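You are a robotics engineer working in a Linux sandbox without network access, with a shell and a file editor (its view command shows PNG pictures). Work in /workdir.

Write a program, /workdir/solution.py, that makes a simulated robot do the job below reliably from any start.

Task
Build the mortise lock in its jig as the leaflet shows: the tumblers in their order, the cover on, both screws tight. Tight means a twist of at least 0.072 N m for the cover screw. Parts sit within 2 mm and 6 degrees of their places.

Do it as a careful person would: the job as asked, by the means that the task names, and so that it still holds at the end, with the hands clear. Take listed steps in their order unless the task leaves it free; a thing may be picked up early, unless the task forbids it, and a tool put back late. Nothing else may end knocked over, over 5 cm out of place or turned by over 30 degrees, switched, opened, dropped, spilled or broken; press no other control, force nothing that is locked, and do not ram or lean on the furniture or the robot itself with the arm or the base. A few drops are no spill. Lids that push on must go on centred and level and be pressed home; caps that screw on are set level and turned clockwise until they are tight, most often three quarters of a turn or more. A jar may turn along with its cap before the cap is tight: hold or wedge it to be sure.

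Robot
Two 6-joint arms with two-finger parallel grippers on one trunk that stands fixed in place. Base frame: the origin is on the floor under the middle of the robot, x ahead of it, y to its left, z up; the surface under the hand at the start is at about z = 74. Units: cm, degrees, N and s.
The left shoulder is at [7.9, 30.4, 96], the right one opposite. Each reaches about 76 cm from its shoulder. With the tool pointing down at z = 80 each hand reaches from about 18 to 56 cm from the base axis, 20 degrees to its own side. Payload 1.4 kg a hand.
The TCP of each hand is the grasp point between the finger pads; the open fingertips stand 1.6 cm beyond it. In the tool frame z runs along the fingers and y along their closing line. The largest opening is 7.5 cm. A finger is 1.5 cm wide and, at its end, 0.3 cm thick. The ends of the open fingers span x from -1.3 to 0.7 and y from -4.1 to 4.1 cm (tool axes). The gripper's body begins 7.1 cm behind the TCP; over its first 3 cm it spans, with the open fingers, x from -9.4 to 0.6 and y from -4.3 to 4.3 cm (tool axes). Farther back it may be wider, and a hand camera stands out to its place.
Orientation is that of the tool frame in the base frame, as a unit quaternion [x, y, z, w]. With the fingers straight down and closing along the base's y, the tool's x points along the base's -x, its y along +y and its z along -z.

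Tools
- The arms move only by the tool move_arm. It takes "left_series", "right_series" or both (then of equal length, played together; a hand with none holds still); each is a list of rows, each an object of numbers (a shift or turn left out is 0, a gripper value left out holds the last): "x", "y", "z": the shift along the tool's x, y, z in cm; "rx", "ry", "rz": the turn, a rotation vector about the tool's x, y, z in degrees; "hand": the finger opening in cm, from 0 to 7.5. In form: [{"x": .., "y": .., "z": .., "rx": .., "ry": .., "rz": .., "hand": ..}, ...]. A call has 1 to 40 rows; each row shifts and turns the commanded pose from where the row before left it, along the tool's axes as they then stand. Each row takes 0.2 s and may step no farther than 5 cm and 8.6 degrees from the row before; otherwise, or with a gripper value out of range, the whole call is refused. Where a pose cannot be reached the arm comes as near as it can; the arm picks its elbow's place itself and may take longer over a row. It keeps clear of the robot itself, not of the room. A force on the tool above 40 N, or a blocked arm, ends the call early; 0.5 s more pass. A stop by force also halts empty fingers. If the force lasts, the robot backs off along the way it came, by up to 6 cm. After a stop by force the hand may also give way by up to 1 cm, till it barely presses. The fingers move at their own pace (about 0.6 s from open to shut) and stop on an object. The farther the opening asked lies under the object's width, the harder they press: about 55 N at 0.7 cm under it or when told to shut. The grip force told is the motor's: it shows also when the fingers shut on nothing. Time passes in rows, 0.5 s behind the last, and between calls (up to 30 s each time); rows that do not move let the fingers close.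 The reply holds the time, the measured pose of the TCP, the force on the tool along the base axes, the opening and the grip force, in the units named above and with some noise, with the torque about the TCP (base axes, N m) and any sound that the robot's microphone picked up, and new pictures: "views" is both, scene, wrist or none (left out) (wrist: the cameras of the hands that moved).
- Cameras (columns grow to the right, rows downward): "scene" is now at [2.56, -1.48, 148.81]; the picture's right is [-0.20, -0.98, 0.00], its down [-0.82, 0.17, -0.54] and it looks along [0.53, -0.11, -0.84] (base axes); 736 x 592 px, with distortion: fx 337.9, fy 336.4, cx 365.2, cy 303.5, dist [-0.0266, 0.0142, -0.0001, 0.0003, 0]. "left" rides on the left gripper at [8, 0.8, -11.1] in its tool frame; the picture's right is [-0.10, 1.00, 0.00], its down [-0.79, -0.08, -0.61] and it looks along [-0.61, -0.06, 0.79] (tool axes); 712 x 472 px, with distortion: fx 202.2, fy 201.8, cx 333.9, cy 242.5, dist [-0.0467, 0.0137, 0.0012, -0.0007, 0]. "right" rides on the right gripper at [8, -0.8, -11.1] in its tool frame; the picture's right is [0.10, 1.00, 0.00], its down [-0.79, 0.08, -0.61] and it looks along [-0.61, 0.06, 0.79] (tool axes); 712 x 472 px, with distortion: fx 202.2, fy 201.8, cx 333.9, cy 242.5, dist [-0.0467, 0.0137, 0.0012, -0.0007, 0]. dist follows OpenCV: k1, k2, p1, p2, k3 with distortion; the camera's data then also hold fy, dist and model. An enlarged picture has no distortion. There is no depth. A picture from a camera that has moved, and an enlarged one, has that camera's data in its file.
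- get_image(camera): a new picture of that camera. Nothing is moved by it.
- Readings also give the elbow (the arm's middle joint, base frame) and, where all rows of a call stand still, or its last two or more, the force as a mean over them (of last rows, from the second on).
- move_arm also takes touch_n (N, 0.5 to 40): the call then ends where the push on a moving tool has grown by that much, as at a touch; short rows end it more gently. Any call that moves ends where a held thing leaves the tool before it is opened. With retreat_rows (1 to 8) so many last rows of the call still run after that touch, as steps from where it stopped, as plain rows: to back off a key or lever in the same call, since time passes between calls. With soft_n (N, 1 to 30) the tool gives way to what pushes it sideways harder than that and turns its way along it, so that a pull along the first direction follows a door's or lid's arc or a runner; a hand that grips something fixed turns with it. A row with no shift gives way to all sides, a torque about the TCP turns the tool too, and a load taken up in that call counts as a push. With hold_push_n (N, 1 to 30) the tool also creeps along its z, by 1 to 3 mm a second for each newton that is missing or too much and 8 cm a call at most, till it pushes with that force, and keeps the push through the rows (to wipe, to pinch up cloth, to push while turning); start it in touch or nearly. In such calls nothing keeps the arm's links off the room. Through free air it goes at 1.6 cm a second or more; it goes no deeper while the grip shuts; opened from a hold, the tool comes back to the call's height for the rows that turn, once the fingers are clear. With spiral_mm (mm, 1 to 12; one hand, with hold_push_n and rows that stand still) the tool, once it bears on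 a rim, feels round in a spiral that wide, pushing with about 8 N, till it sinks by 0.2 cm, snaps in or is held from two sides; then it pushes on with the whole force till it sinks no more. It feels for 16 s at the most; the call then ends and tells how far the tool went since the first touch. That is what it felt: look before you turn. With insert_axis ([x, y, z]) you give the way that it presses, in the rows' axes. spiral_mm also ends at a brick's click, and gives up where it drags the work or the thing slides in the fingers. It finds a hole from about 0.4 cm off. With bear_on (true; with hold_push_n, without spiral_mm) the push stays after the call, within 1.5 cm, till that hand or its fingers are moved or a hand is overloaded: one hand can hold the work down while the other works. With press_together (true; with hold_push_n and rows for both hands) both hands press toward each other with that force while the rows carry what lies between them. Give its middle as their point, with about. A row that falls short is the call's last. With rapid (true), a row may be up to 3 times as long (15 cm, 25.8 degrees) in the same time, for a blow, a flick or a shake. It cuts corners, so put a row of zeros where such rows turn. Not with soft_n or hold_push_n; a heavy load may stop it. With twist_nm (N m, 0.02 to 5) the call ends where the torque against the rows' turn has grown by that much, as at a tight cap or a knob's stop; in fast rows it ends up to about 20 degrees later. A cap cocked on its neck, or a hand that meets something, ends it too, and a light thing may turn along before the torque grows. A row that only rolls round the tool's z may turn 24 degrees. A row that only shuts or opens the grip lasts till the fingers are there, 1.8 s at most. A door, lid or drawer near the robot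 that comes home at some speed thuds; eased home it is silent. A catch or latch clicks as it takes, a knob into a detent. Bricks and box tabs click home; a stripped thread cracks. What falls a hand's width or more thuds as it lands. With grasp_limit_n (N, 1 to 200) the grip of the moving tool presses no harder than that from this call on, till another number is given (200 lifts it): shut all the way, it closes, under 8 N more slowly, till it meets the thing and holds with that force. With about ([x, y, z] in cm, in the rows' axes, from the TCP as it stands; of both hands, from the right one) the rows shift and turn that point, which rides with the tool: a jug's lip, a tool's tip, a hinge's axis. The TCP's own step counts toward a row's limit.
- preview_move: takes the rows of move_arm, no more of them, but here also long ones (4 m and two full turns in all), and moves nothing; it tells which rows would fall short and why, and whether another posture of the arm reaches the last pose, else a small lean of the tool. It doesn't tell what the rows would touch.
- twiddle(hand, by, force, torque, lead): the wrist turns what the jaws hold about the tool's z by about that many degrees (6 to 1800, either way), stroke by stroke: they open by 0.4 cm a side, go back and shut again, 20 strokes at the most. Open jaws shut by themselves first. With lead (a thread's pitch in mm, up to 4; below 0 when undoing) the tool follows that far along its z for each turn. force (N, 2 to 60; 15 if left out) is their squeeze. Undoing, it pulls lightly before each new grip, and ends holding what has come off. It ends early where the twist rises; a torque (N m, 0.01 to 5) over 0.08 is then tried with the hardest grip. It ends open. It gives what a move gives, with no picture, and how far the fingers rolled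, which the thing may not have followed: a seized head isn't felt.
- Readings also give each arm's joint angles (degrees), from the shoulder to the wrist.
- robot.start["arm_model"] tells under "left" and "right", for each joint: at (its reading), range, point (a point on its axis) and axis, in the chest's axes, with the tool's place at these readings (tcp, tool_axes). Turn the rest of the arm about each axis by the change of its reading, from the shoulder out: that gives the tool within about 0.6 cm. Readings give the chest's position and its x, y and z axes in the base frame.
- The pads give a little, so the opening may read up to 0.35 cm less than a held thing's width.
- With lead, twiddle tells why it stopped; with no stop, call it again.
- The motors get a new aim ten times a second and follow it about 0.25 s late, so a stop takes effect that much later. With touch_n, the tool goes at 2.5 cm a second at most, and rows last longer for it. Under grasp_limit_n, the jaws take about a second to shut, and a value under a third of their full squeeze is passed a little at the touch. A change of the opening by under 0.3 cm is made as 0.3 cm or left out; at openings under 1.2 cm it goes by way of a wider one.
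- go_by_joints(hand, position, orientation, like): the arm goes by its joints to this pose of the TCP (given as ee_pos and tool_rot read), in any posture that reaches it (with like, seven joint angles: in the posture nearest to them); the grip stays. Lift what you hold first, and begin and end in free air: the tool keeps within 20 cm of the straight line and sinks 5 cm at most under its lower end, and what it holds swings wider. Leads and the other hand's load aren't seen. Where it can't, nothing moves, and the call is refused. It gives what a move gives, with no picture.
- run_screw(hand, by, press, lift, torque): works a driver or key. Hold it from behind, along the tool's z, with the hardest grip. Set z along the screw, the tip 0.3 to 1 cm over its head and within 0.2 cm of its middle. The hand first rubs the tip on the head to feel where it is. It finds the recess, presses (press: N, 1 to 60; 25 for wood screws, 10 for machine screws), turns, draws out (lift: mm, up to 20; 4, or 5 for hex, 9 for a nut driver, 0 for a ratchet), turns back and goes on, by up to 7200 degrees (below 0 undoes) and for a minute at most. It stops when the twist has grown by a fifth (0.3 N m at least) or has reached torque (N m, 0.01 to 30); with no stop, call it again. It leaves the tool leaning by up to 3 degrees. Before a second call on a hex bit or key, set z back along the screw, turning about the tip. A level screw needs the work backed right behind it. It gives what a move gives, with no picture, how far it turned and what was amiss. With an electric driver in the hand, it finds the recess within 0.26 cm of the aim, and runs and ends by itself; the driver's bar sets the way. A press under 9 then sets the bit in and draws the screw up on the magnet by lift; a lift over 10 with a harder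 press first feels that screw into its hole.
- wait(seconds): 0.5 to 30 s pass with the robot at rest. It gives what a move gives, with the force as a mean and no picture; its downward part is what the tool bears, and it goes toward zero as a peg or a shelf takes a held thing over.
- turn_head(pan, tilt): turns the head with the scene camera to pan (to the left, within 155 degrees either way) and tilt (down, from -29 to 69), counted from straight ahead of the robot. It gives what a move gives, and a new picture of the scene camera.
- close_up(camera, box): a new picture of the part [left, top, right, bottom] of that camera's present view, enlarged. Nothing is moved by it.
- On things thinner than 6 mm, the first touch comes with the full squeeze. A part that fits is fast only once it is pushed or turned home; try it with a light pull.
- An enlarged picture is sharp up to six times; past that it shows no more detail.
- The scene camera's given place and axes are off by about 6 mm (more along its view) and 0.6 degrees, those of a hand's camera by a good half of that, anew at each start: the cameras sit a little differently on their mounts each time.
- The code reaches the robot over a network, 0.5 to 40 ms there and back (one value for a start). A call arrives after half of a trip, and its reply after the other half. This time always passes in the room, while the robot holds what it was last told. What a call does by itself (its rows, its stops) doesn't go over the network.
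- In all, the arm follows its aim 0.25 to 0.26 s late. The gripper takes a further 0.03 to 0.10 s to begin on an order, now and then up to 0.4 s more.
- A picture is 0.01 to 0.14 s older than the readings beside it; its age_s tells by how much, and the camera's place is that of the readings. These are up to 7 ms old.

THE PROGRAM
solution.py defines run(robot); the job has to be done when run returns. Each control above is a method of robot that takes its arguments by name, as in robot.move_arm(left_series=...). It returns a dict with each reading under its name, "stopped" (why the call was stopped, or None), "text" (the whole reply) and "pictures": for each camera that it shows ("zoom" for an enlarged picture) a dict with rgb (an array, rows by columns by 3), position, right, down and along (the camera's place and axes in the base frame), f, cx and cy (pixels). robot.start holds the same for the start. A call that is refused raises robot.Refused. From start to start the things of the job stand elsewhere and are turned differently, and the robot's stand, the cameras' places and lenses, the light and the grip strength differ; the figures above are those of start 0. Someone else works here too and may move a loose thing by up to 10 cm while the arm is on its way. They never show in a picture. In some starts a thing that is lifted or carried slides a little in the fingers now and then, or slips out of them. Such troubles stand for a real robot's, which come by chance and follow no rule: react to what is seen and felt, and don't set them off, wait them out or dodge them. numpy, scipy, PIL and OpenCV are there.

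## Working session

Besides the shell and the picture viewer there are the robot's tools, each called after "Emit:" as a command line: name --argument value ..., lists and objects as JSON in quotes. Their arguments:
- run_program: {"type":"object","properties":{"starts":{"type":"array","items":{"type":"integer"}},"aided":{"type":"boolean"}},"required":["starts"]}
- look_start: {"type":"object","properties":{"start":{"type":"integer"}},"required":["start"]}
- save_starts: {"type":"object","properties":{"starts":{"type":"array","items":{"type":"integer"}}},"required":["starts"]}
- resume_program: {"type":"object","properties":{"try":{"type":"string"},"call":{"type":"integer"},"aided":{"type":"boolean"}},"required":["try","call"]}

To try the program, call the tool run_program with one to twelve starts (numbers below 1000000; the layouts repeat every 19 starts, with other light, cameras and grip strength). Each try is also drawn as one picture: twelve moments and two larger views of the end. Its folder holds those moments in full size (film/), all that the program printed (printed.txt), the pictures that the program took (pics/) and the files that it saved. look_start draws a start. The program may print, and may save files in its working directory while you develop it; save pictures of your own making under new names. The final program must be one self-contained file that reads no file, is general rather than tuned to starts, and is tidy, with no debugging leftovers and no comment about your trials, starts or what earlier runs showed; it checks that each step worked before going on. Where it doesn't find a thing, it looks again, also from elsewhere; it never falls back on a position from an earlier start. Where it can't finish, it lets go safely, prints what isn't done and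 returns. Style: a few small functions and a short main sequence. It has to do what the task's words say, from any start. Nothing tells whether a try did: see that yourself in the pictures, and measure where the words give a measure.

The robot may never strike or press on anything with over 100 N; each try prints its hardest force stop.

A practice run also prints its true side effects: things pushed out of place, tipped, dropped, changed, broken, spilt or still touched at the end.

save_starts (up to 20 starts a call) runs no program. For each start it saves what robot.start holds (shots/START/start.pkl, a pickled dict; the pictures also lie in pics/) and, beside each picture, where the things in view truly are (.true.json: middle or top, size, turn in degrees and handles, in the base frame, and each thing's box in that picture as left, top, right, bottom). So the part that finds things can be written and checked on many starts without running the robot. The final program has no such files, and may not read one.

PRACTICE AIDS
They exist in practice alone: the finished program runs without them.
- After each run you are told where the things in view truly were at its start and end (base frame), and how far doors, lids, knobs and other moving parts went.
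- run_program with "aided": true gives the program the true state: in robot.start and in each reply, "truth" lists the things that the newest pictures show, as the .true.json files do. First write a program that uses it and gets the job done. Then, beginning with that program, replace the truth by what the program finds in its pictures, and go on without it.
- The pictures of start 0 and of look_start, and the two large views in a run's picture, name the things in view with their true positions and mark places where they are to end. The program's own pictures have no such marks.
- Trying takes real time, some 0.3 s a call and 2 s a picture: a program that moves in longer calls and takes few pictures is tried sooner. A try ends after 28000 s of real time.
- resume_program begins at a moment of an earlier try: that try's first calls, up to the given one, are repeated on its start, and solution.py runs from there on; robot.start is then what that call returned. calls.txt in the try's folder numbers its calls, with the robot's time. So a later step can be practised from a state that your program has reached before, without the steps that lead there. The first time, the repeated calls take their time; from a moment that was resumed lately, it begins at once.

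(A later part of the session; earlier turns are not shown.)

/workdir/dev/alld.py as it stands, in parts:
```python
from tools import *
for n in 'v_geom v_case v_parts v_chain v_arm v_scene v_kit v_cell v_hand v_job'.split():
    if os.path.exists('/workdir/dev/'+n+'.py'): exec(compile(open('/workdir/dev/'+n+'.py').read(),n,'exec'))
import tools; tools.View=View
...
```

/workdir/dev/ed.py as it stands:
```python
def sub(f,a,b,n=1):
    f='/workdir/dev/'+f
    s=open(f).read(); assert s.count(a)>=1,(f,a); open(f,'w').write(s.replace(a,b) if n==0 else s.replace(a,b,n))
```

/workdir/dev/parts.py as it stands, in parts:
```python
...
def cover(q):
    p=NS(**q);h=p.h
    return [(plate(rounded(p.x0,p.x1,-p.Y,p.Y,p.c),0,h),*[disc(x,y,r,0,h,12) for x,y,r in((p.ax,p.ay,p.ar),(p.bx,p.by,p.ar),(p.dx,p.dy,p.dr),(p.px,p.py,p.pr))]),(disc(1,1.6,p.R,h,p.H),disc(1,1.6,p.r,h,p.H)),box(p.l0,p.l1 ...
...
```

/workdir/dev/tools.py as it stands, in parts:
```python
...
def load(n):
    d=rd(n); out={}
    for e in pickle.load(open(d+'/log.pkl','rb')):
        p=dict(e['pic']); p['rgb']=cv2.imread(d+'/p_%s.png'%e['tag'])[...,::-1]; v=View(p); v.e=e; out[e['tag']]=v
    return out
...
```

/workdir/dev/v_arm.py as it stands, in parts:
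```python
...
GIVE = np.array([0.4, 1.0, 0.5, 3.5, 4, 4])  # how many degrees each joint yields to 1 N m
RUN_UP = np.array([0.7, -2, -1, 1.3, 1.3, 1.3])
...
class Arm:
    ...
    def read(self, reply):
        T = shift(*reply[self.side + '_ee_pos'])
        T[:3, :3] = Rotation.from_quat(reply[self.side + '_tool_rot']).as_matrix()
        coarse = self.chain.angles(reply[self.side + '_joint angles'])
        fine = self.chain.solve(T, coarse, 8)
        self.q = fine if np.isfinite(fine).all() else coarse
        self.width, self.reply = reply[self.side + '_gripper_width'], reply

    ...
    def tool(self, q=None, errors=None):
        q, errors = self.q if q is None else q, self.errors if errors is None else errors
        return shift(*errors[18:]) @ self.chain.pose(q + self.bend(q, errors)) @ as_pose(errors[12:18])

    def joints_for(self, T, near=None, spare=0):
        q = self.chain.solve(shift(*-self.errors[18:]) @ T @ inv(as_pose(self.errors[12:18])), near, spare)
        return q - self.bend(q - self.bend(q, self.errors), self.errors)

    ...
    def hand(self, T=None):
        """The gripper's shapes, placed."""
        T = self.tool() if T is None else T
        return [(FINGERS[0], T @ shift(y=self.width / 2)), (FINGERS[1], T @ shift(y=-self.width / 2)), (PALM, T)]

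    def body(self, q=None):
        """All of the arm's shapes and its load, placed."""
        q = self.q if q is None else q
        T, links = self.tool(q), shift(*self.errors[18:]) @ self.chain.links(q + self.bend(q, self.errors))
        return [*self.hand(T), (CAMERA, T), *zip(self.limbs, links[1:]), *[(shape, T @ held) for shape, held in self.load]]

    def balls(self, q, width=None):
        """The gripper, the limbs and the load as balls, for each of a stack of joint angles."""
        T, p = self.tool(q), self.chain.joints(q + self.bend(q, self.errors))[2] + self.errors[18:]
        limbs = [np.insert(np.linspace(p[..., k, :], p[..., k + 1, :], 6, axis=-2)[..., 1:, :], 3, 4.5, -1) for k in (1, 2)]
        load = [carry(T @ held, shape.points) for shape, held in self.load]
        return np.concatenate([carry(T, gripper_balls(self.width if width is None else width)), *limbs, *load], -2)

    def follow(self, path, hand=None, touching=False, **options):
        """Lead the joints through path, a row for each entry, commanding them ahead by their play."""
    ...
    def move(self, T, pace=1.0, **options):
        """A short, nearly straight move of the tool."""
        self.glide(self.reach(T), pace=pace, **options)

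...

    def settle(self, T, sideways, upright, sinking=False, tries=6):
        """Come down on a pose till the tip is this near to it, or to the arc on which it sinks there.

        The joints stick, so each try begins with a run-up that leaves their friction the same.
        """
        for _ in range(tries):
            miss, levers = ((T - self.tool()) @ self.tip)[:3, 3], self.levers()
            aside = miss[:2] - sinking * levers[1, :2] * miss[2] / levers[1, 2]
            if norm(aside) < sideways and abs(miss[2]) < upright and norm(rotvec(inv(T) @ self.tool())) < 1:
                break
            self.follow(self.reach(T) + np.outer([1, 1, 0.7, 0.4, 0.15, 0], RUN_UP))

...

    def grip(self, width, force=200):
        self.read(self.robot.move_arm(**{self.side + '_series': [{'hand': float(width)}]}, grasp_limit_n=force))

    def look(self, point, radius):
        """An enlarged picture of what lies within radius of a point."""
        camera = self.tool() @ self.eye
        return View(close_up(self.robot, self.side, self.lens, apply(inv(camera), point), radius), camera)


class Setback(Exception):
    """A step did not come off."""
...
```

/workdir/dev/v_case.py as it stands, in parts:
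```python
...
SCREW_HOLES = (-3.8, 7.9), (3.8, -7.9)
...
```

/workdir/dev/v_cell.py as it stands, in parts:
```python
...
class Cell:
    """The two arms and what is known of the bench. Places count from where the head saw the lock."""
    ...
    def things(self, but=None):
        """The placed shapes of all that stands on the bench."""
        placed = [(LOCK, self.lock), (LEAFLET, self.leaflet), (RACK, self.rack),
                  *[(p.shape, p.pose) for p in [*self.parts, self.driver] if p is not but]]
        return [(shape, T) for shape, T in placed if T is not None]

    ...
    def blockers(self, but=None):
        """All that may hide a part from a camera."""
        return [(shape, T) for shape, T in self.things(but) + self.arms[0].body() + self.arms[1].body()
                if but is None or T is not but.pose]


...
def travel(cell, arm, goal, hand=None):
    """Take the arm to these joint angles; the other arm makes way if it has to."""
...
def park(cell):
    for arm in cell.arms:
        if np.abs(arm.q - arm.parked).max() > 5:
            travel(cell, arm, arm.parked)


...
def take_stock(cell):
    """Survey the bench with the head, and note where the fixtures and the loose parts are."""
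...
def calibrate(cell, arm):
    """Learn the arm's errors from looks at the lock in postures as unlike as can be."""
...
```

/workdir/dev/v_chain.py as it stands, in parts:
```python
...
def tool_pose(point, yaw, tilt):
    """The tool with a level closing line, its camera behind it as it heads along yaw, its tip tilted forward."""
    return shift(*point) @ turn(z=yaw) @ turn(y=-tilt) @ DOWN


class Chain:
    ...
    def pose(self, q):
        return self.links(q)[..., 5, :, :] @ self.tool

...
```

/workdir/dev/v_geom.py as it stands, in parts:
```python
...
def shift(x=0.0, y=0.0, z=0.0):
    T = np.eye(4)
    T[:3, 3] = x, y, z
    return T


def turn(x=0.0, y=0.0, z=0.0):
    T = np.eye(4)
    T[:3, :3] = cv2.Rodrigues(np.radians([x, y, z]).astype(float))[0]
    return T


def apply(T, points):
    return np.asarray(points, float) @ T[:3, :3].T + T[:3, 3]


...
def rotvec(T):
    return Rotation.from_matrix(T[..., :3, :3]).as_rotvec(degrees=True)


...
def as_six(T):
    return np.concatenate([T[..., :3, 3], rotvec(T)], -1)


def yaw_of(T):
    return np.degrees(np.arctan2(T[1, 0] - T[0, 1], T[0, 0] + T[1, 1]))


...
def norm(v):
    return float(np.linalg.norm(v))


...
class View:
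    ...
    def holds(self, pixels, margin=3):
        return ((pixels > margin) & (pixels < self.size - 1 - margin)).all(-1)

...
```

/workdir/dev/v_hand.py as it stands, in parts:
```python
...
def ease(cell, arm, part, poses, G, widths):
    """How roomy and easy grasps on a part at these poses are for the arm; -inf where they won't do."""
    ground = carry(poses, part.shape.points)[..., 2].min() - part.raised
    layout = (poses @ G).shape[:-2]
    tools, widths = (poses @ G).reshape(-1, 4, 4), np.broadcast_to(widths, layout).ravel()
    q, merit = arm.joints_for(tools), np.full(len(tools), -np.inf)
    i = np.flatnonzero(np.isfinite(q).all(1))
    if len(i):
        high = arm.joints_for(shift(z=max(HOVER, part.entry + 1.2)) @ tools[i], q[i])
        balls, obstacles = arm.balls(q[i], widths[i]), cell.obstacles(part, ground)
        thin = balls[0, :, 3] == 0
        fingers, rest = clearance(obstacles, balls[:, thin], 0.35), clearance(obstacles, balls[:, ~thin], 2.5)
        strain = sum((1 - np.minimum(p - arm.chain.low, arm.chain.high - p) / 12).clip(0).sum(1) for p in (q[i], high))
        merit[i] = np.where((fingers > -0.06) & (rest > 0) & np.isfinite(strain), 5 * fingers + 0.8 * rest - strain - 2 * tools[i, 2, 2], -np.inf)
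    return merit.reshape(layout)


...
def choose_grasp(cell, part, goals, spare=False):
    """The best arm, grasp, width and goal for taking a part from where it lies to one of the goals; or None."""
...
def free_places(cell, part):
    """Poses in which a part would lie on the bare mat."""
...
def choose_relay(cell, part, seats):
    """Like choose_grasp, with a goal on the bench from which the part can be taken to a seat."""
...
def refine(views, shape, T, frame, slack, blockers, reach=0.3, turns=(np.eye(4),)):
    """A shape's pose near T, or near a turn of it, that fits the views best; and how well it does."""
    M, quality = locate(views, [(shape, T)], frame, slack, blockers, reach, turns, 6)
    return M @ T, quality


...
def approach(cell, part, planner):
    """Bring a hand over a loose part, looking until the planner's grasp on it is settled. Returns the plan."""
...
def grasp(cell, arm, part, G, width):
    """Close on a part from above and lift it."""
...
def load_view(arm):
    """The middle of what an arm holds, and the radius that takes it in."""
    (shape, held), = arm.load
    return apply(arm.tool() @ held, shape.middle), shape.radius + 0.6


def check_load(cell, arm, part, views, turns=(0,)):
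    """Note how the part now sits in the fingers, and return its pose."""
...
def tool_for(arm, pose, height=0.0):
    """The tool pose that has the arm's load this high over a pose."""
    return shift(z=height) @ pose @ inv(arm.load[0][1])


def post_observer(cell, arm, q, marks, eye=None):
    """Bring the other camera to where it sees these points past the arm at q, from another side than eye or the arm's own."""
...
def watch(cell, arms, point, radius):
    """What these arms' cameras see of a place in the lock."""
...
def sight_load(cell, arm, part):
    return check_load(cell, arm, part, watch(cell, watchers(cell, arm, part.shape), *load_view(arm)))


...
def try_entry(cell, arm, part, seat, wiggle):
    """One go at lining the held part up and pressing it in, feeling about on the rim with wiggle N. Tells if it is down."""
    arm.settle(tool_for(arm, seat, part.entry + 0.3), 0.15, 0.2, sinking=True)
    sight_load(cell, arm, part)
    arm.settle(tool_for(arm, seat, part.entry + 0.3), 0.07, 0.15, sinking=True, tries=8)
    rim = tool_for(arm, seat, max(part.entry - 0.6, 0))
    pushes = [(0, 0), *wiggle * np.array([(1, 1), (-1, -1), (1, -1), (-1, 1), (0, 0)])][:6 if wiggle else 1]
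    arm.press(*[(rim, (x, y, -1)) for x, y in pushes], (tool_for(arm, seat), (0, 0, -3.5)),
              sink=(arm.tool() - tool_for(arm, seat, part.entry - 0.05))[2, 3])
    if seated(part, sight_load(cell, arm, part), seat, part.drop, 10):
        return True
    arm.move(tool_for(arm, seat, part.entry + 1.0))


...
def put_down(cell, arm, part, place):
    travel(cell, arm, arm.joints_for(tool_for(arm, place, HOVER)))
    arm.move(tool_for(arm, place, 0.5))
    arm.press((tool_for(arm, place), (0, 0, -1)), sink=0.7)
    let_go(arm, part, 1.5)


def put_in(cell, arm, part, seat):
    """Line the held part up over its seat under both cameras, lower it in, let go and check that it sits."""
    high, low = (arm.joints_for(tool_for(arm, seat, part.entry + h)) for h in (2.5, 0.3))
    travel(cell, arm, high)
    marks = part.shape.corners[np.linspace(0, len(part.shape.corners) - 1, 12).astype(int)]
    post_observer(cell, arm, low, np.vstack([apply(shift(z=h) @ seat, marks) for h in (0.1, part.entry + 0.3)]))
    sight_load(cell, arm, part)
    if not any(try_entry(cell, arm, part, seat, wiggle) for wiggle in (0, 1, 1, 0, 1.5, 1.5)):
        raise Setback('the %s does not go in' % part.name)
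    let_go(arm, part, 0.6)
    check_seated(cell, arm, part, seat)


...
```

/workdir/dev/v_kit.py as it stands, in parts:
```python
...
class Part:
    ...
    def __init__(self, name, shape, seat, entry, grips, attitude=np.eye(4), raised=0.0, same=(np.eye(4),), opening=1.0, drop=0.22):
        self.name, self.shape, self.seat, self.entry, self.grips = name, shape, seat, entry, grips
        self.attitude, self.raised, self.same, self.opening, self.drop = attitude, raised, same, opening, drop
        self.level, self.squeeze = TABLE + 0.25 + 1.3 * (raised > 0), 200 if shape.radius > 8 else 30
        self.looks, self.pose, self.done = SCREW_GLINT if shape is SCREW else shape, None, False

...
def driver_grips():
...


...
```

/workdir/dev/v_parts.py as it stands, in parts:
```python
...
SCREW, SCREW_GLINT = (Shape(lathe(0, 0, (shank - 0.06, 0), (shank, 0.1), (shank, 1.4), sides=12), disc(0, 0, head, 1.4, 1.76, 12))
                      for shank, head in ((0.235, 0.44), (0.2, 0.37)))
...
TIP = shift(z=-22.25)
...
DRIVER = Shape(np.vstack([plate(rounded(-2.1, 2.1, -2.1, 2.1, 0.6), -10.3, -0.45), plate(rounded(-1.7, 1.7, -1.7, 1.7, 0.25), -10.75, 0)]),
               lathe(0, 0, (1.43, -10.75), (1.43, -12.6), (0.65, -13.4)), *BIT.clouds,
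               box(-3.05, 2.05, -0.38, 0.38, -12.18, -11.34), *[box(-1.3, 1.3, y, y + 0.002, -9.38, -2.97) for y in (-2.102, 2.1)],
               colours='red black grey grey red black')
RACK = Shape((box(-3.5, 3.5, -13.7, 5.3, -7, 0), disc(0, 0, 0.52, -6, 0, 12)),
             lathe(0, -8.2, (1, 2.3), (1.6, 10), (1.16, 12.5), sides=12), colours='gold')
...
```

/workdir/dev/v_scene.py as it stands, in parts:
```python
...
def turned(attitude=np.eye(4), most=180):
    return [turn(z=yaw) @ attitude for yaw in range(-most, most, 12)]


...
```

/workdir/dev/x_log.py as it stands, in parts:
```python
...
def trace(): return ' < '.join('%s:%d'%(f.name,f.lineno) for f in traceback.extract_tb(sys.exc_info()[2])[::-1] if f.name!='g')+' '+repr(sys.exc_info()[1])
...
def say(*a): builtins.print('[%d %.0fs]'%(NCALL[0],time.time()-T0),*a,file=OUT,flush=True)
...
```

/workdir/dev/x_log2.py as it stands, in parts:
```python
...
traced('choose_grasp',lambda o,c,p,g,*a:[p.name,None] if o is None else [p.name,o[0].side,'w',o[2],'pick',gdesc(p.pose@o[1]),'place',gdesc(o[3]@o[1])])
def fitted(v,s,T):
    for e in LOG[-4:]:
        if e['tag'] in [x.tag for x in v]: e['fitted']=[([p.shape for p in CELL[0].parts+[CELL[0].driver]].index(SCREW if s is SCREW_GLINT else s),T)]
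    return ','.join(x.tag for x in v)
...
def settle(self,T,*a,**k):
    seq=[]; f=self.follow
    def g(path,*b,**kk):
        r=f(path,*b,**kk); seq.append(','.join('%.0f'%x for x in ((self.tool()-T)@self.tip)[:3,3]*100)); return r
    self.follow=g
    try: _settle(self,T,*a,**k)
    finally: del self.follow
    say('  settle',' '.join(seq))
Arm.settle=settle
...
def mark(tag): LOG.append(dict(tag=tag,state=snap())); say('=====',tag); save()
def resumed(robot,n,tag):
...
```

View /tmp/a.png

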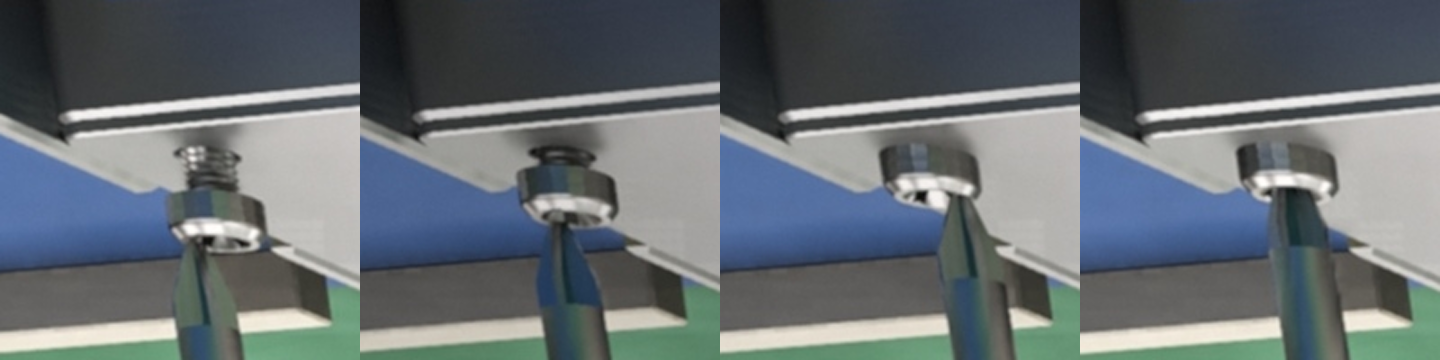

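```bash
cd /workdir/dev; python3 - <<'E'
from ed import sub
s=open('v_arm.py').read()
a=s.index("    def settle(self"); b=s.index("    def grip(self")
s=s[:a]+'''    def settle(self, T, sideways, upright, above=0.0, tries=6):
        """Come to rest with the tip this near to a pose, or above it on the arc along which the shoulder lowers it there.

        The joints stick, so each try begins with a run-up that leaves their friction the same.
        """
        for _ in range(tries):
            miss, arc = ((T - self.tool()) @ self.tip)[:3, 3], self.levers()[1]
            aside = miss[:2] - (above > 0) * arc[:2] * miss[2] / arc[2]
            if norm(aside) < sideways and abs(miss[2] + above) < upright and norm(rotvec(inv(T) @ self.tool())) < 1.2:
                break
            self.follow(self.reach(shift(*arc * above / arc[2]) @ T) + np.outer([1, 1, 0.7, 0.4, 0.15, 0], RUN_UP))

    def press(self, *stages, sink=0.0, hold=0):
        """Sink by the shoulder alone, then aim at each pose in turn while pushing with the force that goes with it."""
        levers = self.levers()
        stops = [self.q - np.eye(6)[1] * sink / levers[1, 2]]
        stops += [self.reach(T) + GIVE * np.degrees(levers @ force) / 100 for T, force in stages]
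        ramps = [np.linspace(a, b, 5)[1:] for a, b in zip(stops, stops[1:])]
        self.follow(np.vstack([stops[0], stops[0], *ramps, *stops[-1:] * hold]), touching=True)

'''+s[b:]
open('v_arm.py','w').write(s)
sub('v_hand.py',"""    arm.settle(tool_for(arm, seat, part.entry + 0.3), 0.15, 0.2, sinking=True)
    sight_load(cell, arm, part)
    arm.settle(tool_for(arm, seat, part.entry + 0.3), 0.07, 0.15, sinking=True, tries=8)
""","""    arm.settle(tool_for(arm, seat, part.entry), 0.15, 0.2, above=0.35)
    sight_load(cell, arm, part)
    arm.settle(tool_for(arm, seat, part.entry), 0.07, 0.17, above=0.35, tries=8)
""")
sub('v_kit.py',"""    return [(tool_pose((0, 0, -depth), heading, tilt), 4.2, 0)
            for depth, heading, tilt in product((3.5, 5), range(0, 360, 90), range(0, 73, 3))]""","""    return [(tool_pose((0, 0, -depth), 0, tilt), 4.2, 0) for depth, tilt in product((3.5, 5), range(0, 73, 3))]""")
sub('x_log2.py',"say('  settle',' '.join(seq))","say('  settle',' '.join(seq))")
E
cat > v_drive.py <<'E'


# ---------------------------------------------------------------- driving the screws

RECESS = 0, 0, 1.76  # the mouth of a screw's recess
DRIVEN = 0.4  # how high a screw's tip is in the lock once its head bears on the cover
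PULL_OUT = 1, 2.5, 4, 5.5, 7, 8.2  # heights by which the driver leaves its rack


def plan_driver(cell):
    """The best arm and grasp for the driver, and how to turn it over each screw."""
    driver, turns, plans = cell.driver, np.array(turned()), []
    G, widths, _ = driver.grasps
    for arm in cell.arms:
        there = [ease(cell, arm, driver, (cell.lock @ shift(*hole, -1) @ inv(TIP) @ turns)[:, None], G, widths) for hole in SCREW_HOLES]
        merit = ease(cell, arm, driver, driver.pose, G, widths + driver.opening) + sum(m.max(0) for m in there)
        k = merit.argmax()
        plans.append((merit[k], arm, G[k], [turn(z=yaw_of(cell.lock)) @ turns[m[:, k].argmax()] for m in there]))
    merit, *plan = max(plans, key=lambda p: p[0])
    if not np.isfinite(merit):
        raise Setback('the driver cannot be reached')
    return plan


def take_driver(cell):
    """Close in on the driver, looking twice, and draw it straight up out of its rack. Returns the arm and the turns."""
    driver = cell.driver
    arm, G, turns = plan_driver(cell)
    travel(cell, arm, arm.joints_for(driver.pose @ G @ shift(z=-10)), hand=7.5)
    for reach, back in (3, 4), (1, 0):
        T, quality = refine([arm.look(driver.middle, 11)], DRIVER, driver.pose, shift(*driver.middle), (1, 1, 0.5, 1.5, 1.5, 5),
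                            cell.blockers(but=driver), reach)
        if quality < 0.55:
            driver.pose = cell.rack = None
            raise Setback('the driver is not where it was')
        driver.pose = T
        arm.move(T @ G @ shift(z=-back), pace=2)
    arm.move(T @ G)
    arm.grip(0)
    if abs(arm.width - 4.2) > 0.3:
        arm.grip(7.5)
        arm.move(T @ G @ shift(z=-10), pace=2)
        raise Setback('the fingers did not close on the driver')
    arm.load, driver.pose = [(DRIVER, inv(arm.tool()) @ T)], None
    for height in PULL_OUT:
        arm.move(tool_for(arm, T, height))
    for _ in range(3):
        if (check_load(cell, arm, driver, [arm.look(*load_view(arm))]) - T)[2, 3] > driver.entry + 0.8:
            return arm, turns
        arm.move(tool_for(arm, T, PULL_OUT[-1] + 0.3))
    raise Setback('the driver does not come out of its rack')


def sight_bit(cell, arm, screw):
    """Let the other camera look at the bit and the screw from two sides, and note where both are."""
    other, head, driver = cell.other(arm), apply(screw.pose, RECESS), arm.tool() @ arm.load[0][1]
    views = watch(cell, [other], head + [0, 0, 1.5], 4.5)
    post_observer(cell, arm, arm.q, np.linspace(head - [0, 0, 0.3], head + [0, 0, 4], 5), views[0].pose[:3, 3])
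    views += watch(cell, [other], head + [0, 0, 1.5], 4.5)
    driver, quality = refine(views, DRIVER, driver, driver @ TIP, (0.4, 0.4, 0.4, 0.5, 0.5, 0.5), cell.things(), 0.8)
    if quality < 0.5:
        raise Setback('the bit is not to be seen')
    arm.load = [(DRIVER, inv(arm.tool()) @ driver)]
    fits = [refine(views, SCREW, T, T, (0.05, 0.05, 0.2, 3, 3, 1), cell.blockers(but=screw), 0.1)
            for T in (cell.lock @ screw.seat @ shift(z=z - screw.seat[2, 3]) for z in (DRIVEN, DRIVEN + 0.45))]
    screw.pose = max(fits, key=lambda f: f[1])[0]


def tighten(cell, arm, screw, rotation):
    """Press the driver onto a screw till its clutch clicks and the head is seen to bear on the cover."""
    def bit_at(height):
        return tool_for(arm, shift(*apply(screw.pose, RECESS)) @ inv(TIP) @ rotation, height)
    travel(cell, arm, arm.joints_for(bit_at(3.5)))
    post_observer(cell, arm, arm.reach(bit_at(1.3)), apply(screw.pose, np.linspace((0, 0, 1.5), (0, 0, 6), 5)))
    clicked = False
    for _ in range(7):
        arm.settle(bit_at(0), 0.25, 0.3, above=1.3)
        sight_bit(cell, arm, screw)
        say('  screw',as_six(inv(cell.lock)@screw.pose)) # DEBUG
        if clicked and (inv(cell.lock) @ screw.pose)[2, 3] < DRIVEN + 0.15:
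            screw.tight = True
            return arm.move(bit_at(3.5))
        arm.settle(bit_at(0), 0.08, 0.17, above=0.35, tries=10)
        arm.press((bit_at(-0.3), (0, 0, -2)), (bit_at(-0.6), (0, 0, -13)), sink=(arm.tool() - bit_at(-0.1))[2, 3], hold=24)
        clicked = 'click' in arm.reply['text']
        say('  drive',clicked,((arm.tool()-bit_at(0))@arm.tip)[:3,3],rotvec(arm.tool()@inv(bit_at(0))),arm.reply[arm.side+'_ft_force']) # DEBUG
        arm.follow(np.linspace(arm.command, arm.q, 4))
        arm.move(shift(z=1.5) @ arm.tool())
    raise Setback('the %s does not get tight' % screw.name)


def put_driver_back(cell, arm):
    """Look at the rack from a step back, feel for its hole, lower the driver into it and let go."""
    driver = cell.driver
    travel(cell, arm, arm.joints_for(tool_for(arm, cell.rack @ shift(x=-10) @ driver.seat, PULL_OUT[-1] + 0.5)))
    view = arm.look(apply(cell.rack, (0, -3, 3)), 12)
    check_load(cell, arm, driver, [view])
    rack, quality = refine([view], RACK, cell.rack, cell.rack, (1, 1, 0.3, 0.7, 0.7, 5), arm.body(), 3)
    if quality < 0.45:
        raise Setback('the rack is not to be seen')
    cell.rack = rack
    for angle, distance in [(0, 0), *product(range(0, 360, 60), [0.55]), *product(range(0, 360, 30), [1.1])]:
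        home = shift(*apply(turn(z=angle), (distance, 0, 0)) + rack[:3, 3]) @ turn(z=yaw_of(rack)) @ driver.seat
        arm.move(tool_for(arm, home, PULL_OUT[-1]), pace=2)
        arm.settle(tool_for(arm, home, driver.entry), 0.15, 0.3, above=0.6)
        arm.press((tool_for(arm, home, driver.entry - 2), (0, 0, -0.5)), sink=1.0)
        say('  rack',((arm.tool()-tool_for(arm,home))@arm.tip)[:3,3]) # DEBUG
        if ((arm.tool() - tool_for(arm, home)) @ arm.tip)[2, 3] < driver.entry - 1:
            break
        arm.follow([arm.q])
    else:
        raise Setback('the driver does not go into its rack')
    for height in 3, 1.5, 0, -0.2:
        arm.move(tool_for(arm, home, height))
    arm.grip(7.5)
    arm.load, driver.pose = [], home
    arm.move(arm.tool() @ shift(z=-10), pace=2)
E
python3 - <<'E'
import sys; sys.path.insert(0,'/workdir/dev')
from ed import sub
sub('m','v_hand v_job','v_hand v_drive v_job'); sub('alld.py','v_hand v_job','v_hand v_drive v_job')
sub('v_kit.py',"self.looks, self.pose, self.done = SCREW_GLINT if shape is SCREW else shape, None, False","self.looks, self.pose, self.done, self.tight = SCREW_GLINT if shape is SCREW else shape, None, False, False")
E
cat > x34.py <<'E'


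def run(robot):
    cell=resumed(robot,39,'end')
    try:
        arm,turns=take_driver(cell); mark('held')
        for screw,r in zip(cell.parts[12:],turns): tighten(cell,arm,screw,r); mark(screw.name)
        put_driver_back(cell,arm); park(cell)
    except Exception: say(trace())
    mark('end')
E
./m x_log x_log2 x34
```

```text
(no output)
```

Emit:
resume_program --try "039_start19" --call 599

```text
start 19: the program ran to its end; ended at 1119 s after 63 calls; force stops 0; side effects: none; picture: runs/046_start19/film.png
truly, at the start (base frame, cm): latch bolt middle [51.6, 31.4, 74.8], turned -113.0 degrees; bolt spring middle [43.0, 10.1, 75.1], turned -90.0 degrees; spindle follower middle [32.8, 8.9, 75.6], turned 60.0 degrees; return rocker middle [50.9, 7.3, 74.7], turned 31.0 degrees; throw cam middle [38.7, 6.2, 75.2], turned -104.0 degrees; clutch motor middle [33.7, -2.1, 74.7], turned 178.0 degrees; deadbolt middle [51.2, -63.9, 74.8], turned -40.0 degrees; brass tumbler middle [33.0, -39.8, 75.4], turned -92.0 degrees; black tumbler middle [32.8, -45.3, 75.4], turned -92.0 degrees; steel tumbler middle [33.2, -34.3, 75.4], turned -92.0 degrees; bolt switch middle [29.7, -57.1, 74.7], turned -27.0 degrees; mortise cover middle [29.0, -20.2, 76.1], turned 73.0 degrees; cover screw middle [26.8, -37.0, 74.6], turned -178.0 degrees; cover screw middle [45.1, -39.6, 74.8], turned -82.0 degrees; cover plate rest middle [31.9, -13.0, 74.7], turned -92.0 degrees; bolt parts board middle [37.2, -41.4, 74.8], turned -92.0 degrees
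truly, at the end (base frame, cm): latch bolt middle [43.1, -9.2, 75.8], turned -90.0 degrees; spindle follower middle [46.5, -12.2, 75.9], turned -90.0 degrees; deadbolt middle [44.0, -19.6, 75.8], turned -90.0 degrees; mortise cover middle [45.5, -15.0, 77.4], turned -90.0 degrees; cover screw middle [49.3, -22.8, 76.4], turned 121.0 degrees; cover screw middle [41.8, -7.1, 76.4], turned 87.0 degrees; bolt parts board middle [37.2, -41.5, 74.8], turned -92.0 degrees
truly, parts that move: way bar (green end pushed in: it drives in; red: o slides from -5 (shut) to 5 (open) mm: 5 at the start, 5 to 5 on the way, 5 at the end; electric cross screwdriver shaft turns from 0 (shut) to 360 (open) degrees: -0.1 at the start, -4664.7 to -0.1 on the way, -4664.7 at the end
```

```bash
cd /workdir/dev; ./lg 046 " lock 0"
```

```text
602 refine 0602r q .80 [-.2 -.14 -.01 -.58 -. -.12]
604 refine 0604r q .84 [-.01 .17 .02 -.17 .17 .34]
607 grip 0 4.18 54.6
614 refine 0614r q .84 [.02 .01 .02 .21 -.72 -.06]
614 ===== held
617 post_observer h-70 t30 [9. 24. 19.] own [-6. -11. 22.]
618 settle 44,46,145
620 post_observer h49 t-15 [-6. 15. 28.] own [-6. -11. 23.]
621 refine 0619l,0621l q .81 [-.19 .06 -.05 -.58 .01 .68]
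621 refine 0619l,0621l q .80 [.05 -.06 .28 2.57 1.65 .01]
621 refine 0619l,0621l q .78 [.01 -.01 .01 .99 .73 -.01]
621 screw [-3.78 7.87 .68 2.57 1.64 .01]
622 settle 12,12,37
623 drive True [-.27 .06 -.97] [-.06 1.14 1.04] [-1.4, -1.8, 14.9]
627 settle 21,7,154 48,36,118
629 post_observer h30 t30 [-25. 5. 19.] own [-5. -11. 22.]
630 refine 0628l,0630l q .82 [.01 .08 .18 -1.08 .26 .19]
630 refine 0628l,0630l q .75 [-.01 .01 .03 -.25 -.54 -.04]
630 refine 0628l,0630l q .54 [-.05 .09 -.06 -3.91 -1.28 -.02]
630 screw [-3.8 7.91 .43 -.25 -.54 -.04]
631 ===== left screw
633 post_observer h-109 t45 [-5. 26. 18.] own [-6. -12. 22.]
635 settle 71,43,159 46,-11,137
637 post_observer h69 t-16 [-9. 10. 23.] own [-6. -12. 22.]
638 refine 0636l,0638l q .80 [.13 .07 .07 .34 .53 .18]
638 refine 0636l,0638l q .81 [.06 . .24 .07 1.75 . ]
638 refine 0636l,0638l q .81 [.01 .05 .02 -1.64 .16 .01]
638 screw [3.81 -7.87 .87 -1.64 .17 .01]
639 settle 0,-2,19
640 drive True [-.25 .09 -1.08] [-.09 .89 1.36] [-2.8, -1.6, 11.6]
644 settle 26,-9,136 44,1,121
646 post_observer h-69 t60 [5. 28. 14.] own [-6. -12. 22.]
647 refine 0645l,0647l q .78 [-.1 .17 .01 -.51 -.37 -.04]
647 refine 0645l,0647l q .80 [.04 .03 -.12 -.85 .76 .05]
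647 refine 0645l,0647l q .45 [-.07 -.03 -.13 2.7 -2.85 .01]
647 screw [3.82 -7.88 .28 -.85 .76 .05]
648 ===== right screw
650 refine 0650r q .87 [-.22 -.31 -.33 .48 -1.25 -.64]
650 refine ?? ValueError('<<run_path>.Shape object at 0x7fd39610d700> is not in list')
653 settle -23,-10,29 17,-10,79
654 rack [.19 .04 5.26]
659 grip 7.5 7.46 .1
662 ===== end
```

```bash
cd /workdir/dev; cat > v_job.py <<'E'


# ---------------------------------------------------------------- the job

def fetch_and_fit(cell, part):
    """Take a part to its seat, by way of a better place on the bench where no one grasp serves."""
    seats = cell.lock @ part.seat @ np.array(part.same)
    for _ in range(4):
        if part.pose is None:
            take_stock(cell)
        if part.pose is None:
            raise Setback('the %s is not to be seen' % part.name)
        arm, G, width, goal = approach(cell, part, lambda: choose_grasp(cell, part, seats) or choose_relay(cell, part, seats))
        grasp(cell, arm, part, G, width)
        if (goal == seats).all((1, 2)).any():
            return put_in(cell, arm, part, goal)
        put_down(cell, arm, part, goal)
    raise Setback('the %s cannot be taken in a way that suits its seat' % part.name)


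def drive_screws(cell):
    if cell.rack is None:
        take_stock(cell)
    arm, turns = take_driver(cell)
    for screw, rotation in zip(cell.parts[-2:], turns):
        if not screw.tight:
            tighten(cell, arm, screw, rotation)
    put_driver_back(cell, arm)


def free_hands(cell, part):
    """After a setback, put down what a hand still holds."""
    for arm in cell.arms:
        if arm.load and arm.width < 0.2:
            arm.load = []
        if arm.load and part is cell.driver:
            put_driver_back(cell, arm)
        elif arm.load:
            set_aside(cell, arm, part)


def persist(cell, step, part=None, tries=5):
    """Go through a step, and again after each setback."""
    for _ in range(tries):
        try:
            free_hands(cell, part)
            return step()
        except Setback as setback:
            say(trace()) # DEBUG
            print('setback:', setback)
            reason = setback
    raise reason


def run(robot):
    cell = Cell(robot)
    try:
        persist(cell, lambda: take_stock(cell))
        for arm in cell.arms:
            persist(cell, lambda: calibrate(cell, arm))
        for part in cell.parts:
            mark(part.name) # DEBUG
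            persist(cell, lambda: fetch_and_fit(cell, part), part)
        mark('driver') # DEBUG
        persist(cell, lambda: drive_screws(cell), cell.driver)
        park(cell)
        print('The lock is built.')
    except Setback as setback:
        print('Giving up:', setback)
    except Exception: say(trace()) # DEBUG
    mark('end') # DEBUG
E
python3 - <<'E'
from ed import sub
sub('v_hand.py','''def put_in(cell''','''def set_aside(cell, arm, part):
    """Lay the held part on the nearest free place that suits the hand."""
    places = free_places(cell, part)
    places = places[np.argsort(np.linalg.norm((places - arm.tool())[:, :3, 3], axis=1))[:1500]]
    merit = ease(cell, arm, part, places[:, None], inv(arm.load[0][1])[None], np.array([arm.width + 1.5]))[:, 0]
    if not np.isfinite(merit).any():
        raise Setback('there is no place for the %s' % part.name)
    put_down(cell, arm, part, places[np.argmax(merit - np.arange(len(merit)) / 1000)])


def put_in(cell''')
sub('v_hand.py',"balls, obstacles = arm.balls(q[i], widths[i]), cell","balls, obstacles = arm.balls(q[i], widths[i], False), cell")
sub('v_arm.py',"def balls(self, q, width=None):","def balls(self, q, width=None, loaded=True):")
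sub('v_arm.py',"for shape, held in self.load]\n        return np.concatenate","for shape, held in self.load * loaded]\n        return np.concatenate")
sub('x_log2.py',"def fitted(v,s,T):\n","def fitted(v,s,T):\n    if s is RACK: return 'rack'\n")
E
./m x_log x_log2
```

```text
(no output)
```

Emit:
run_program --starts '[38,42,44,45]'

```text
start 38: the program ran to its end; ended at 329 s after 174 calls; force stops 0; side effects: none; picture: runs/047_start38/film.png
truly, at the start (base frame, cm): latch bolt middle [51.6, 31.4, 74.8], turned -113.0 degrees; bolt spring middle [43.0, 10.1, 75.1], turned -90.0 degrees; spindle follower middle [32.8, 8.9, 75.6], turned 60.0 degrees; return rocker middle [50.9, 7.3, 74.7], turned 31.0 degrees; throw cam middle [38.7, 6.2, 75.2], turned -104.0 degrees; clutch motor middle [33.7, -2.1, 74.7], turned 178.0 degrees; deadbolt middle [51.2, -64.0, 74.8], turned -40.0 degrees; brass tumbler middle [33.0, -39.8, 75.4], turned -92.0 degrees; black tumbler middle [32.8, -45.3, 75.4], turned -92.0 degrees; steel tumbler middle [33.2, -34.3, 75.4], turned -92.0 degrees; bolt switch middle [29.7, -57.1, 74.7], turned -27.0 degrees; mortise cover middle [29.0, -20.2, 76.1], turned 73.0 degrees; cover screw middle [26.8, -37.0, 74.6], turned -178.0 degrees; cover screw middle [45.1, -39.7, 74.8], turned -82.0 degrees; cover plate rest middle [31.9, -13.0, 74.7], turned -92.0 degrees; bolt parts board middle [37.2, -41.5, 74.8], turned -92.0 degrees
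truly, at the end (base frame, cm): latch bolt middle [43.0, -9.1, 75.8], turned -90.0 degrees; bolt spring middle [48.6, -9.2, 75.6], turned -90.0 degrees; spindle follower middle [32.8, 9.0, 75.6], turned 60.0 degrees; return rocker middle [50.9, 7.3, 74.7], turned 31.0 degrees; throw cam middle [38.7, 6.2, 75.2], turned -104.0 degrees; clutch motor middle [42.8, -12.8, 75.7], turned -90.0 degrees; deadbolt middle [51.2, -64.0, 74.8], turned -40.0 degrees; brass tumbler middle [33.0, -39.8, 75.4], turned -92.0 degrees; black tumbler middle [32.8, -45.3, 75.4], turned -92.0 degrees; steel tumbler middle [33.2, -34.3, 75.4], turned -92.0 degrees; bolt switch middle [44.2, -22.4, 75.7], turned -89.0 degrees; mortise cover middle [29.0, -20.2, 76.1], turned 73.0 degrees; cover screw middle [26.8, -37.0, 74.6], turned -178.0 degrees; cover screw middle [45.1, -39.7, 74.8], turned -82.0 degrees; mortise case middle [45.3, -15.0, 76.0], turned -90.0 degrees; cover plate rest middle [31.9, -13.0, 74.7], turned -92.0 degrees
setback: the spring does not sit right
setback: the spring cannot be reached
setback: the spring cannot be reached
setback: the spring cannot be reached
setback: the spring cannot be reached
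Giving up: the spring cannot be reached

start 42: the program ran to its end; ended at 153 s after 72 calls; force stops 0; side effects: none; picture: runs/047_start42/film.png
truly, at the start (base frame, cm): latch bolt middle [37.1, 40.4, 74.8], turned 39.0 degrees; bolt spring middle [48.0, 20.1, 75.1], turned -90.0 degrees; spindle follower middle [65.9, 6.4, 75.1], turned 168.0 degrees; return rocker middle [34.8, -17.8, 74.7], turned 54.0 degrees; throw cam middle [49.4, 23.6, 75.2], turned 164.0 degrees; clutch motor middle [40.6, -15.7, 74.7], turned 140.0 degrees; deadbolt middle [53.7, -31.3, 75.2], turned 1.0 degrees; brass tumbler middle [40.9, -34.2, 75.4], turned -89.0 degrees; black tumbler middle [41.0, -39.7, 75.4], turned -89.0 degrees; steel tumbler middle [40.8, -28.7, 75.4], turned -89.0 degrees; bolt switch middle [32.1, -32.0, 74.7], turned -131.0 degrees; mortise cover middle [35.3, 0.5, 76.2], turned -94.0 degrees; cover screw middle [38.2, -25.3, 74.9], turned -108.0 degrees; cover screw middle [28.4, -19.5, 74.3], turned -172.0 degrees; bolt parts board middle [45.3, -35.6, 74.8], turned -89.0 degrees; cover plate rest middle [36.5, -5.0, 74.7], turned -90.0 degrees
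truly, at the end (base frame, cm): latch bolt middle [37.1, 40.4, 74.8], turned 39.0 degrees; bolt spring middle [48.0, 20.1, 75.1], turned -90.0 degrees; spindle follower middle [65.9, 6.4, 75.1], turned 168.0 degrees; return rocker middle [34.8, -17.8, 74.7], turned 54.0 degrees; throw cam middle [49.4, 23.6, 75.2], turned 164.0 degrees; clutch motor middle [40.6, -15.7, 74.7], turned 140.0 degrees; deadbolt middle [53.7, -31.3, 75.2], turned 1.0 degrees; brass tumbler middle [40.9, -34.2, 75.4], turned -89.0 degrees; black tumbler middle [41.0, -39.7, 75.4], turned -89.0 degrees; steel tumbler middle [40.8, -28.7, 75.4], turned -89.0 degrees; bolt switch middle [49.3, -12.4, 75.7], turned -91.0 degrees; mortise cover middle [35.3, 0.5, 76.2], turned -94.0 degrees; cover screw middle [38.2, -25.3, 74.9], turned -108.0 degrees; cover screw middle [28.4, -19.5, 74.3], turned -172.0 degrees; mortise case middle [50.3, -5.0, 76.0], turned -90.0 degrees; cover plate rest middle [36.5, -5.0, 74.7], turned -90.0 degrees
truly, parts that move: way bar (green end pushed in: it drives in; red: o slides from -5 (shut) to 5 (open) mm: 5 at the start, 5 to 5 on the way, 5 at the end
setback: the right arm finds no free way
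setback: the right arm finds no free way
setback: the right arm finds no free way
setback: the right arm finds no free way
setback: the right arm finds no free way
Giving up: the right arm finds no free way

start 44: the program ran to its end; ended at 272 s after 138 calls; force stops 0; side effects: none; picture: runs/047_start44/film.png
truly, at the start (base frame, cm): latch bolt middle [31.8, 52.4, 74.8], turned -171.0 degrees; bolt spring middle [43.0, 30.1, 75.1], turned -90.0 degrees; spindle follower middle [41.8, 25.5, 75.6], turned -52.0 degrees; return rocker middle [52.5, 32.4, 74.7], turned 14.0 degrees; throw cam middle [26.4, 19.1, 74.7], turned -50.0 degrees; clutch motor middle [45.5, 35.7, 75.2], turned 31.0 degrees; deadbolt middle [48.4, -21.0, 75.2], turned 1.0 degrees; brass tumbler middle [35.4, -27.6, 75.4], turned -82.0 degrees; black tumbler middle [36.1, -33.0, 75.4], turned -82.0 degrees; steel tumbler middle [34.6, -22.1, 75.4], turned -82.0 degrees; bolt switch middle [33.2, -41.5, 75.0], turned 37.0 degrees; mortise cover middle [29.1, 2.0, 76.2], turned -87.0 degrees; cover screw middle [48.9, -39.2, 74.6], turned -132.0 degrees; cover screw middle [43.0, -25.8, 74.8], turned 23.0 degrees; cover plate rest middle [29.1, 2.0, 74.7], turned -87.0 degrees; latch parts board middle [38.5, 32.5, 74.5], turned -90.0 degrees
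truly, at the end (base frame, cm): latch bolt middle [31.8, 52.4, 74.8], turned -171.0 degrees; bolt spring middle [43.0, 30.1, 75.1], turned -90.0 degrees; spindle follower middle [41.8, 25.5, 75.6], turned -52.0 degrees; return rocker middle [52.5, 32.4, 74.7], turned 14.0 degrees; throw cam middle [26.4, 19.1, 74.7], turned -50.0 degrees; clutch motor middle [45.1, 35.4, 75.2], turned 31.0 degrees; deadbolt middle [48.4, -21.0, 75.2], turned 1.0 degrees; brass tumbler middle [35.4, -27.6, 75.4], turned -82.0 degrees; steel tumbler middle [34.6, -22.1, 75.4], turned -82.0 degrees; bolt switch middle [44.3, -2.4, 75.7], turned -90.0 degrees; mortise cover middle [29.1, 2.0, 76.2], turned -87.0 degrees; cover screw middle [48.9, -39.2, 74.6], turned -134.0 degrees; cover screw middle [43.0, -25.8, 74.8], turned 23.0 degrees; mortise case middle [45.3, 5.0, 76.0], turned -90.0 degrees; latch parts board middle [38.5, 32.5, 74.5], turned -90.0 degrees; cover plate rest middle [29.1, 2.0, 74.7], turned -87.0 degrees
truly, parts that move: way bar (green end pushed in: it drives in; red: o slides from -5 (shut) to 5 (open) mm: 5 at the start, 5 to 5 on the way, 5 at the end
setback: the fingers did not close on the motor
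setback: the fingers did not close on the motor
setback: the fingers did not close on the motor
setback: the fingers did not close on the motor
setback: the fingers did not close on the motor
Giving up: the fingers did not close on the motor

start 45: the program ran to its end; ended at 446 s after 253 calls; force stops 0; side effects: none; picture: runs/047_start45/film.png
truly, at the start (base frame, cm): latch bolt middle [61.3, 26.9, 74.8], turned 165.0 degrees; bolt spring middle [48.0, 20.1, 75.1], turned -90.0 degrees; spindle follower middle [31.9, 24.1, 75.1], turned 69.0 degrees; return rocker middle [39.2, 42.2, 74.7], turned -121.0 degrees; throw cam middle [54.4, 38.9, 74.7], turned -45.0 degrees; clutch motor middle [30.0, 9.3, 74.7], turned 163.0 degrees; deadbolt middle [52.7, -27.0, 75.2], turned -170.0 degrees; brass tumbler middle [38.7, -31.5, 75.4], turned -90.0 degrees; black tumbler middle [38.7, -37.0, 75.4], turned -90.0 degrees; steel tumbler middle [38.7, -26.0, 75.4], turned -90.0 degrees; bolt switch middle [38.7, -48.6, 74.7], turned 166.0 degrees; mortise cover middle [36.9, -6.0, 76.2], turned 88.0 degrees; cover screw middle [48.4, -49.3, 74.3], turned 88.0 degrees; cover screw middle [51.5, -48.3, 74.3], turned -146.0 degrees; cover plate rest middle [36.7, -3.3, 74.7], turned -88.0 degrees; bolt parts board middle [43.0, -33.0, 74.8], turned -90.0 degrees
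truly, at the end (base frame, cm): latch bolt middle [48.0, 0.8, 75.8], turned -90.0 degrees; bolt spring middle [53.6, 0.8, 75.6], turned -95.0 degrees; spindle follower middle [31.9, 24.1, 75.1], turned 69.0 degrees; return rocker middle [39.2, 42.2, 74.7], turned -121.0 degrees; throw cam middle [54.4, 38.9, 74.7], turned -45.0 degrees; clutch motor middle [47.7, -2.8, 75.7], turned -89.0 degrees; deadbolt middle [52.7, -27.0, 75.2], turned -170.0 degrees; brass tumbler middle [38.7, -31.5, 75.4], turned -90.0 degrees; black tumbler middle [38.7, -37.0, 75.4], turned -90.0 degrees; steel tumbler middle [38.7, -26.0, 75.4], turned -90.0 degrees; bolt switch middle [49.3, -12.4, 75.7], turned -90.0 degrees; mortise cover middle [36.9, -6.0, 76.2], turned 88.0 degrees; cover screw middle [48.4, -49.3, 74.3], turned 88.0 degrees; cover screw middle [51.5, -48.3, 74.3], turned -146.0 degrees
truly, parts that move: way bar (green end pushed in: it drives in; red: o slides from -5 (shut) to 5 (open) mm: 5 at the start, 5 to 5 on the way, 5 at the end
setback: the left arm cannot reach there
setback: the way of the left arm is blocked
setback: the spring is not to be seen
setback: the spring is not to be seen
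setback: the spring is not to be seen
Giving up: the spring is not to be seen
```

```bash
cd /workdir/dev; for d in /workdir/runs/047*; do echo $d; tail -1 $d/log.txt; cat $d/printed.txt; done
```

```text
/workdir/runs/047_start38
[174 377s] ===== end
setback: the spring does not sit right
setback: the spring cannot be reached
setback: the spring cannot be reached
setback: the spring cannot be reached
setback: the spring cannot be reached
Giving up: the spring cannot be reached
/workdir/runs/047_start42
[72 160s] ===== end
setback: the right arm finds no free way
setback: the right arm finds no free way
setback: the right arm finds no free way
setback: the right arm finds no free way
setback: the right arm finds no free way
Giving up: the right arm finds no free way
/workdir/runs/047_start44
[138 241s] ===== end
setback: the fingers did not close on the motor
setback: the fingers did not close on the motor
setback: the fingers did not close on the motor
setback: the fingers did not close on the motor
setback: the fingers did not close on the motor
Giving up: the fingers did not close on the motor
/workdir/runs/047_start45
[253 502s] ===== end
setback: the left arm cannot reach there
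setback: the way of the left arm is blocked
setback: the spring is not to be seen
setback: the spring is not to be seen
setback: the spring is not to be seen
Giving up: the spring is not to be seen
```

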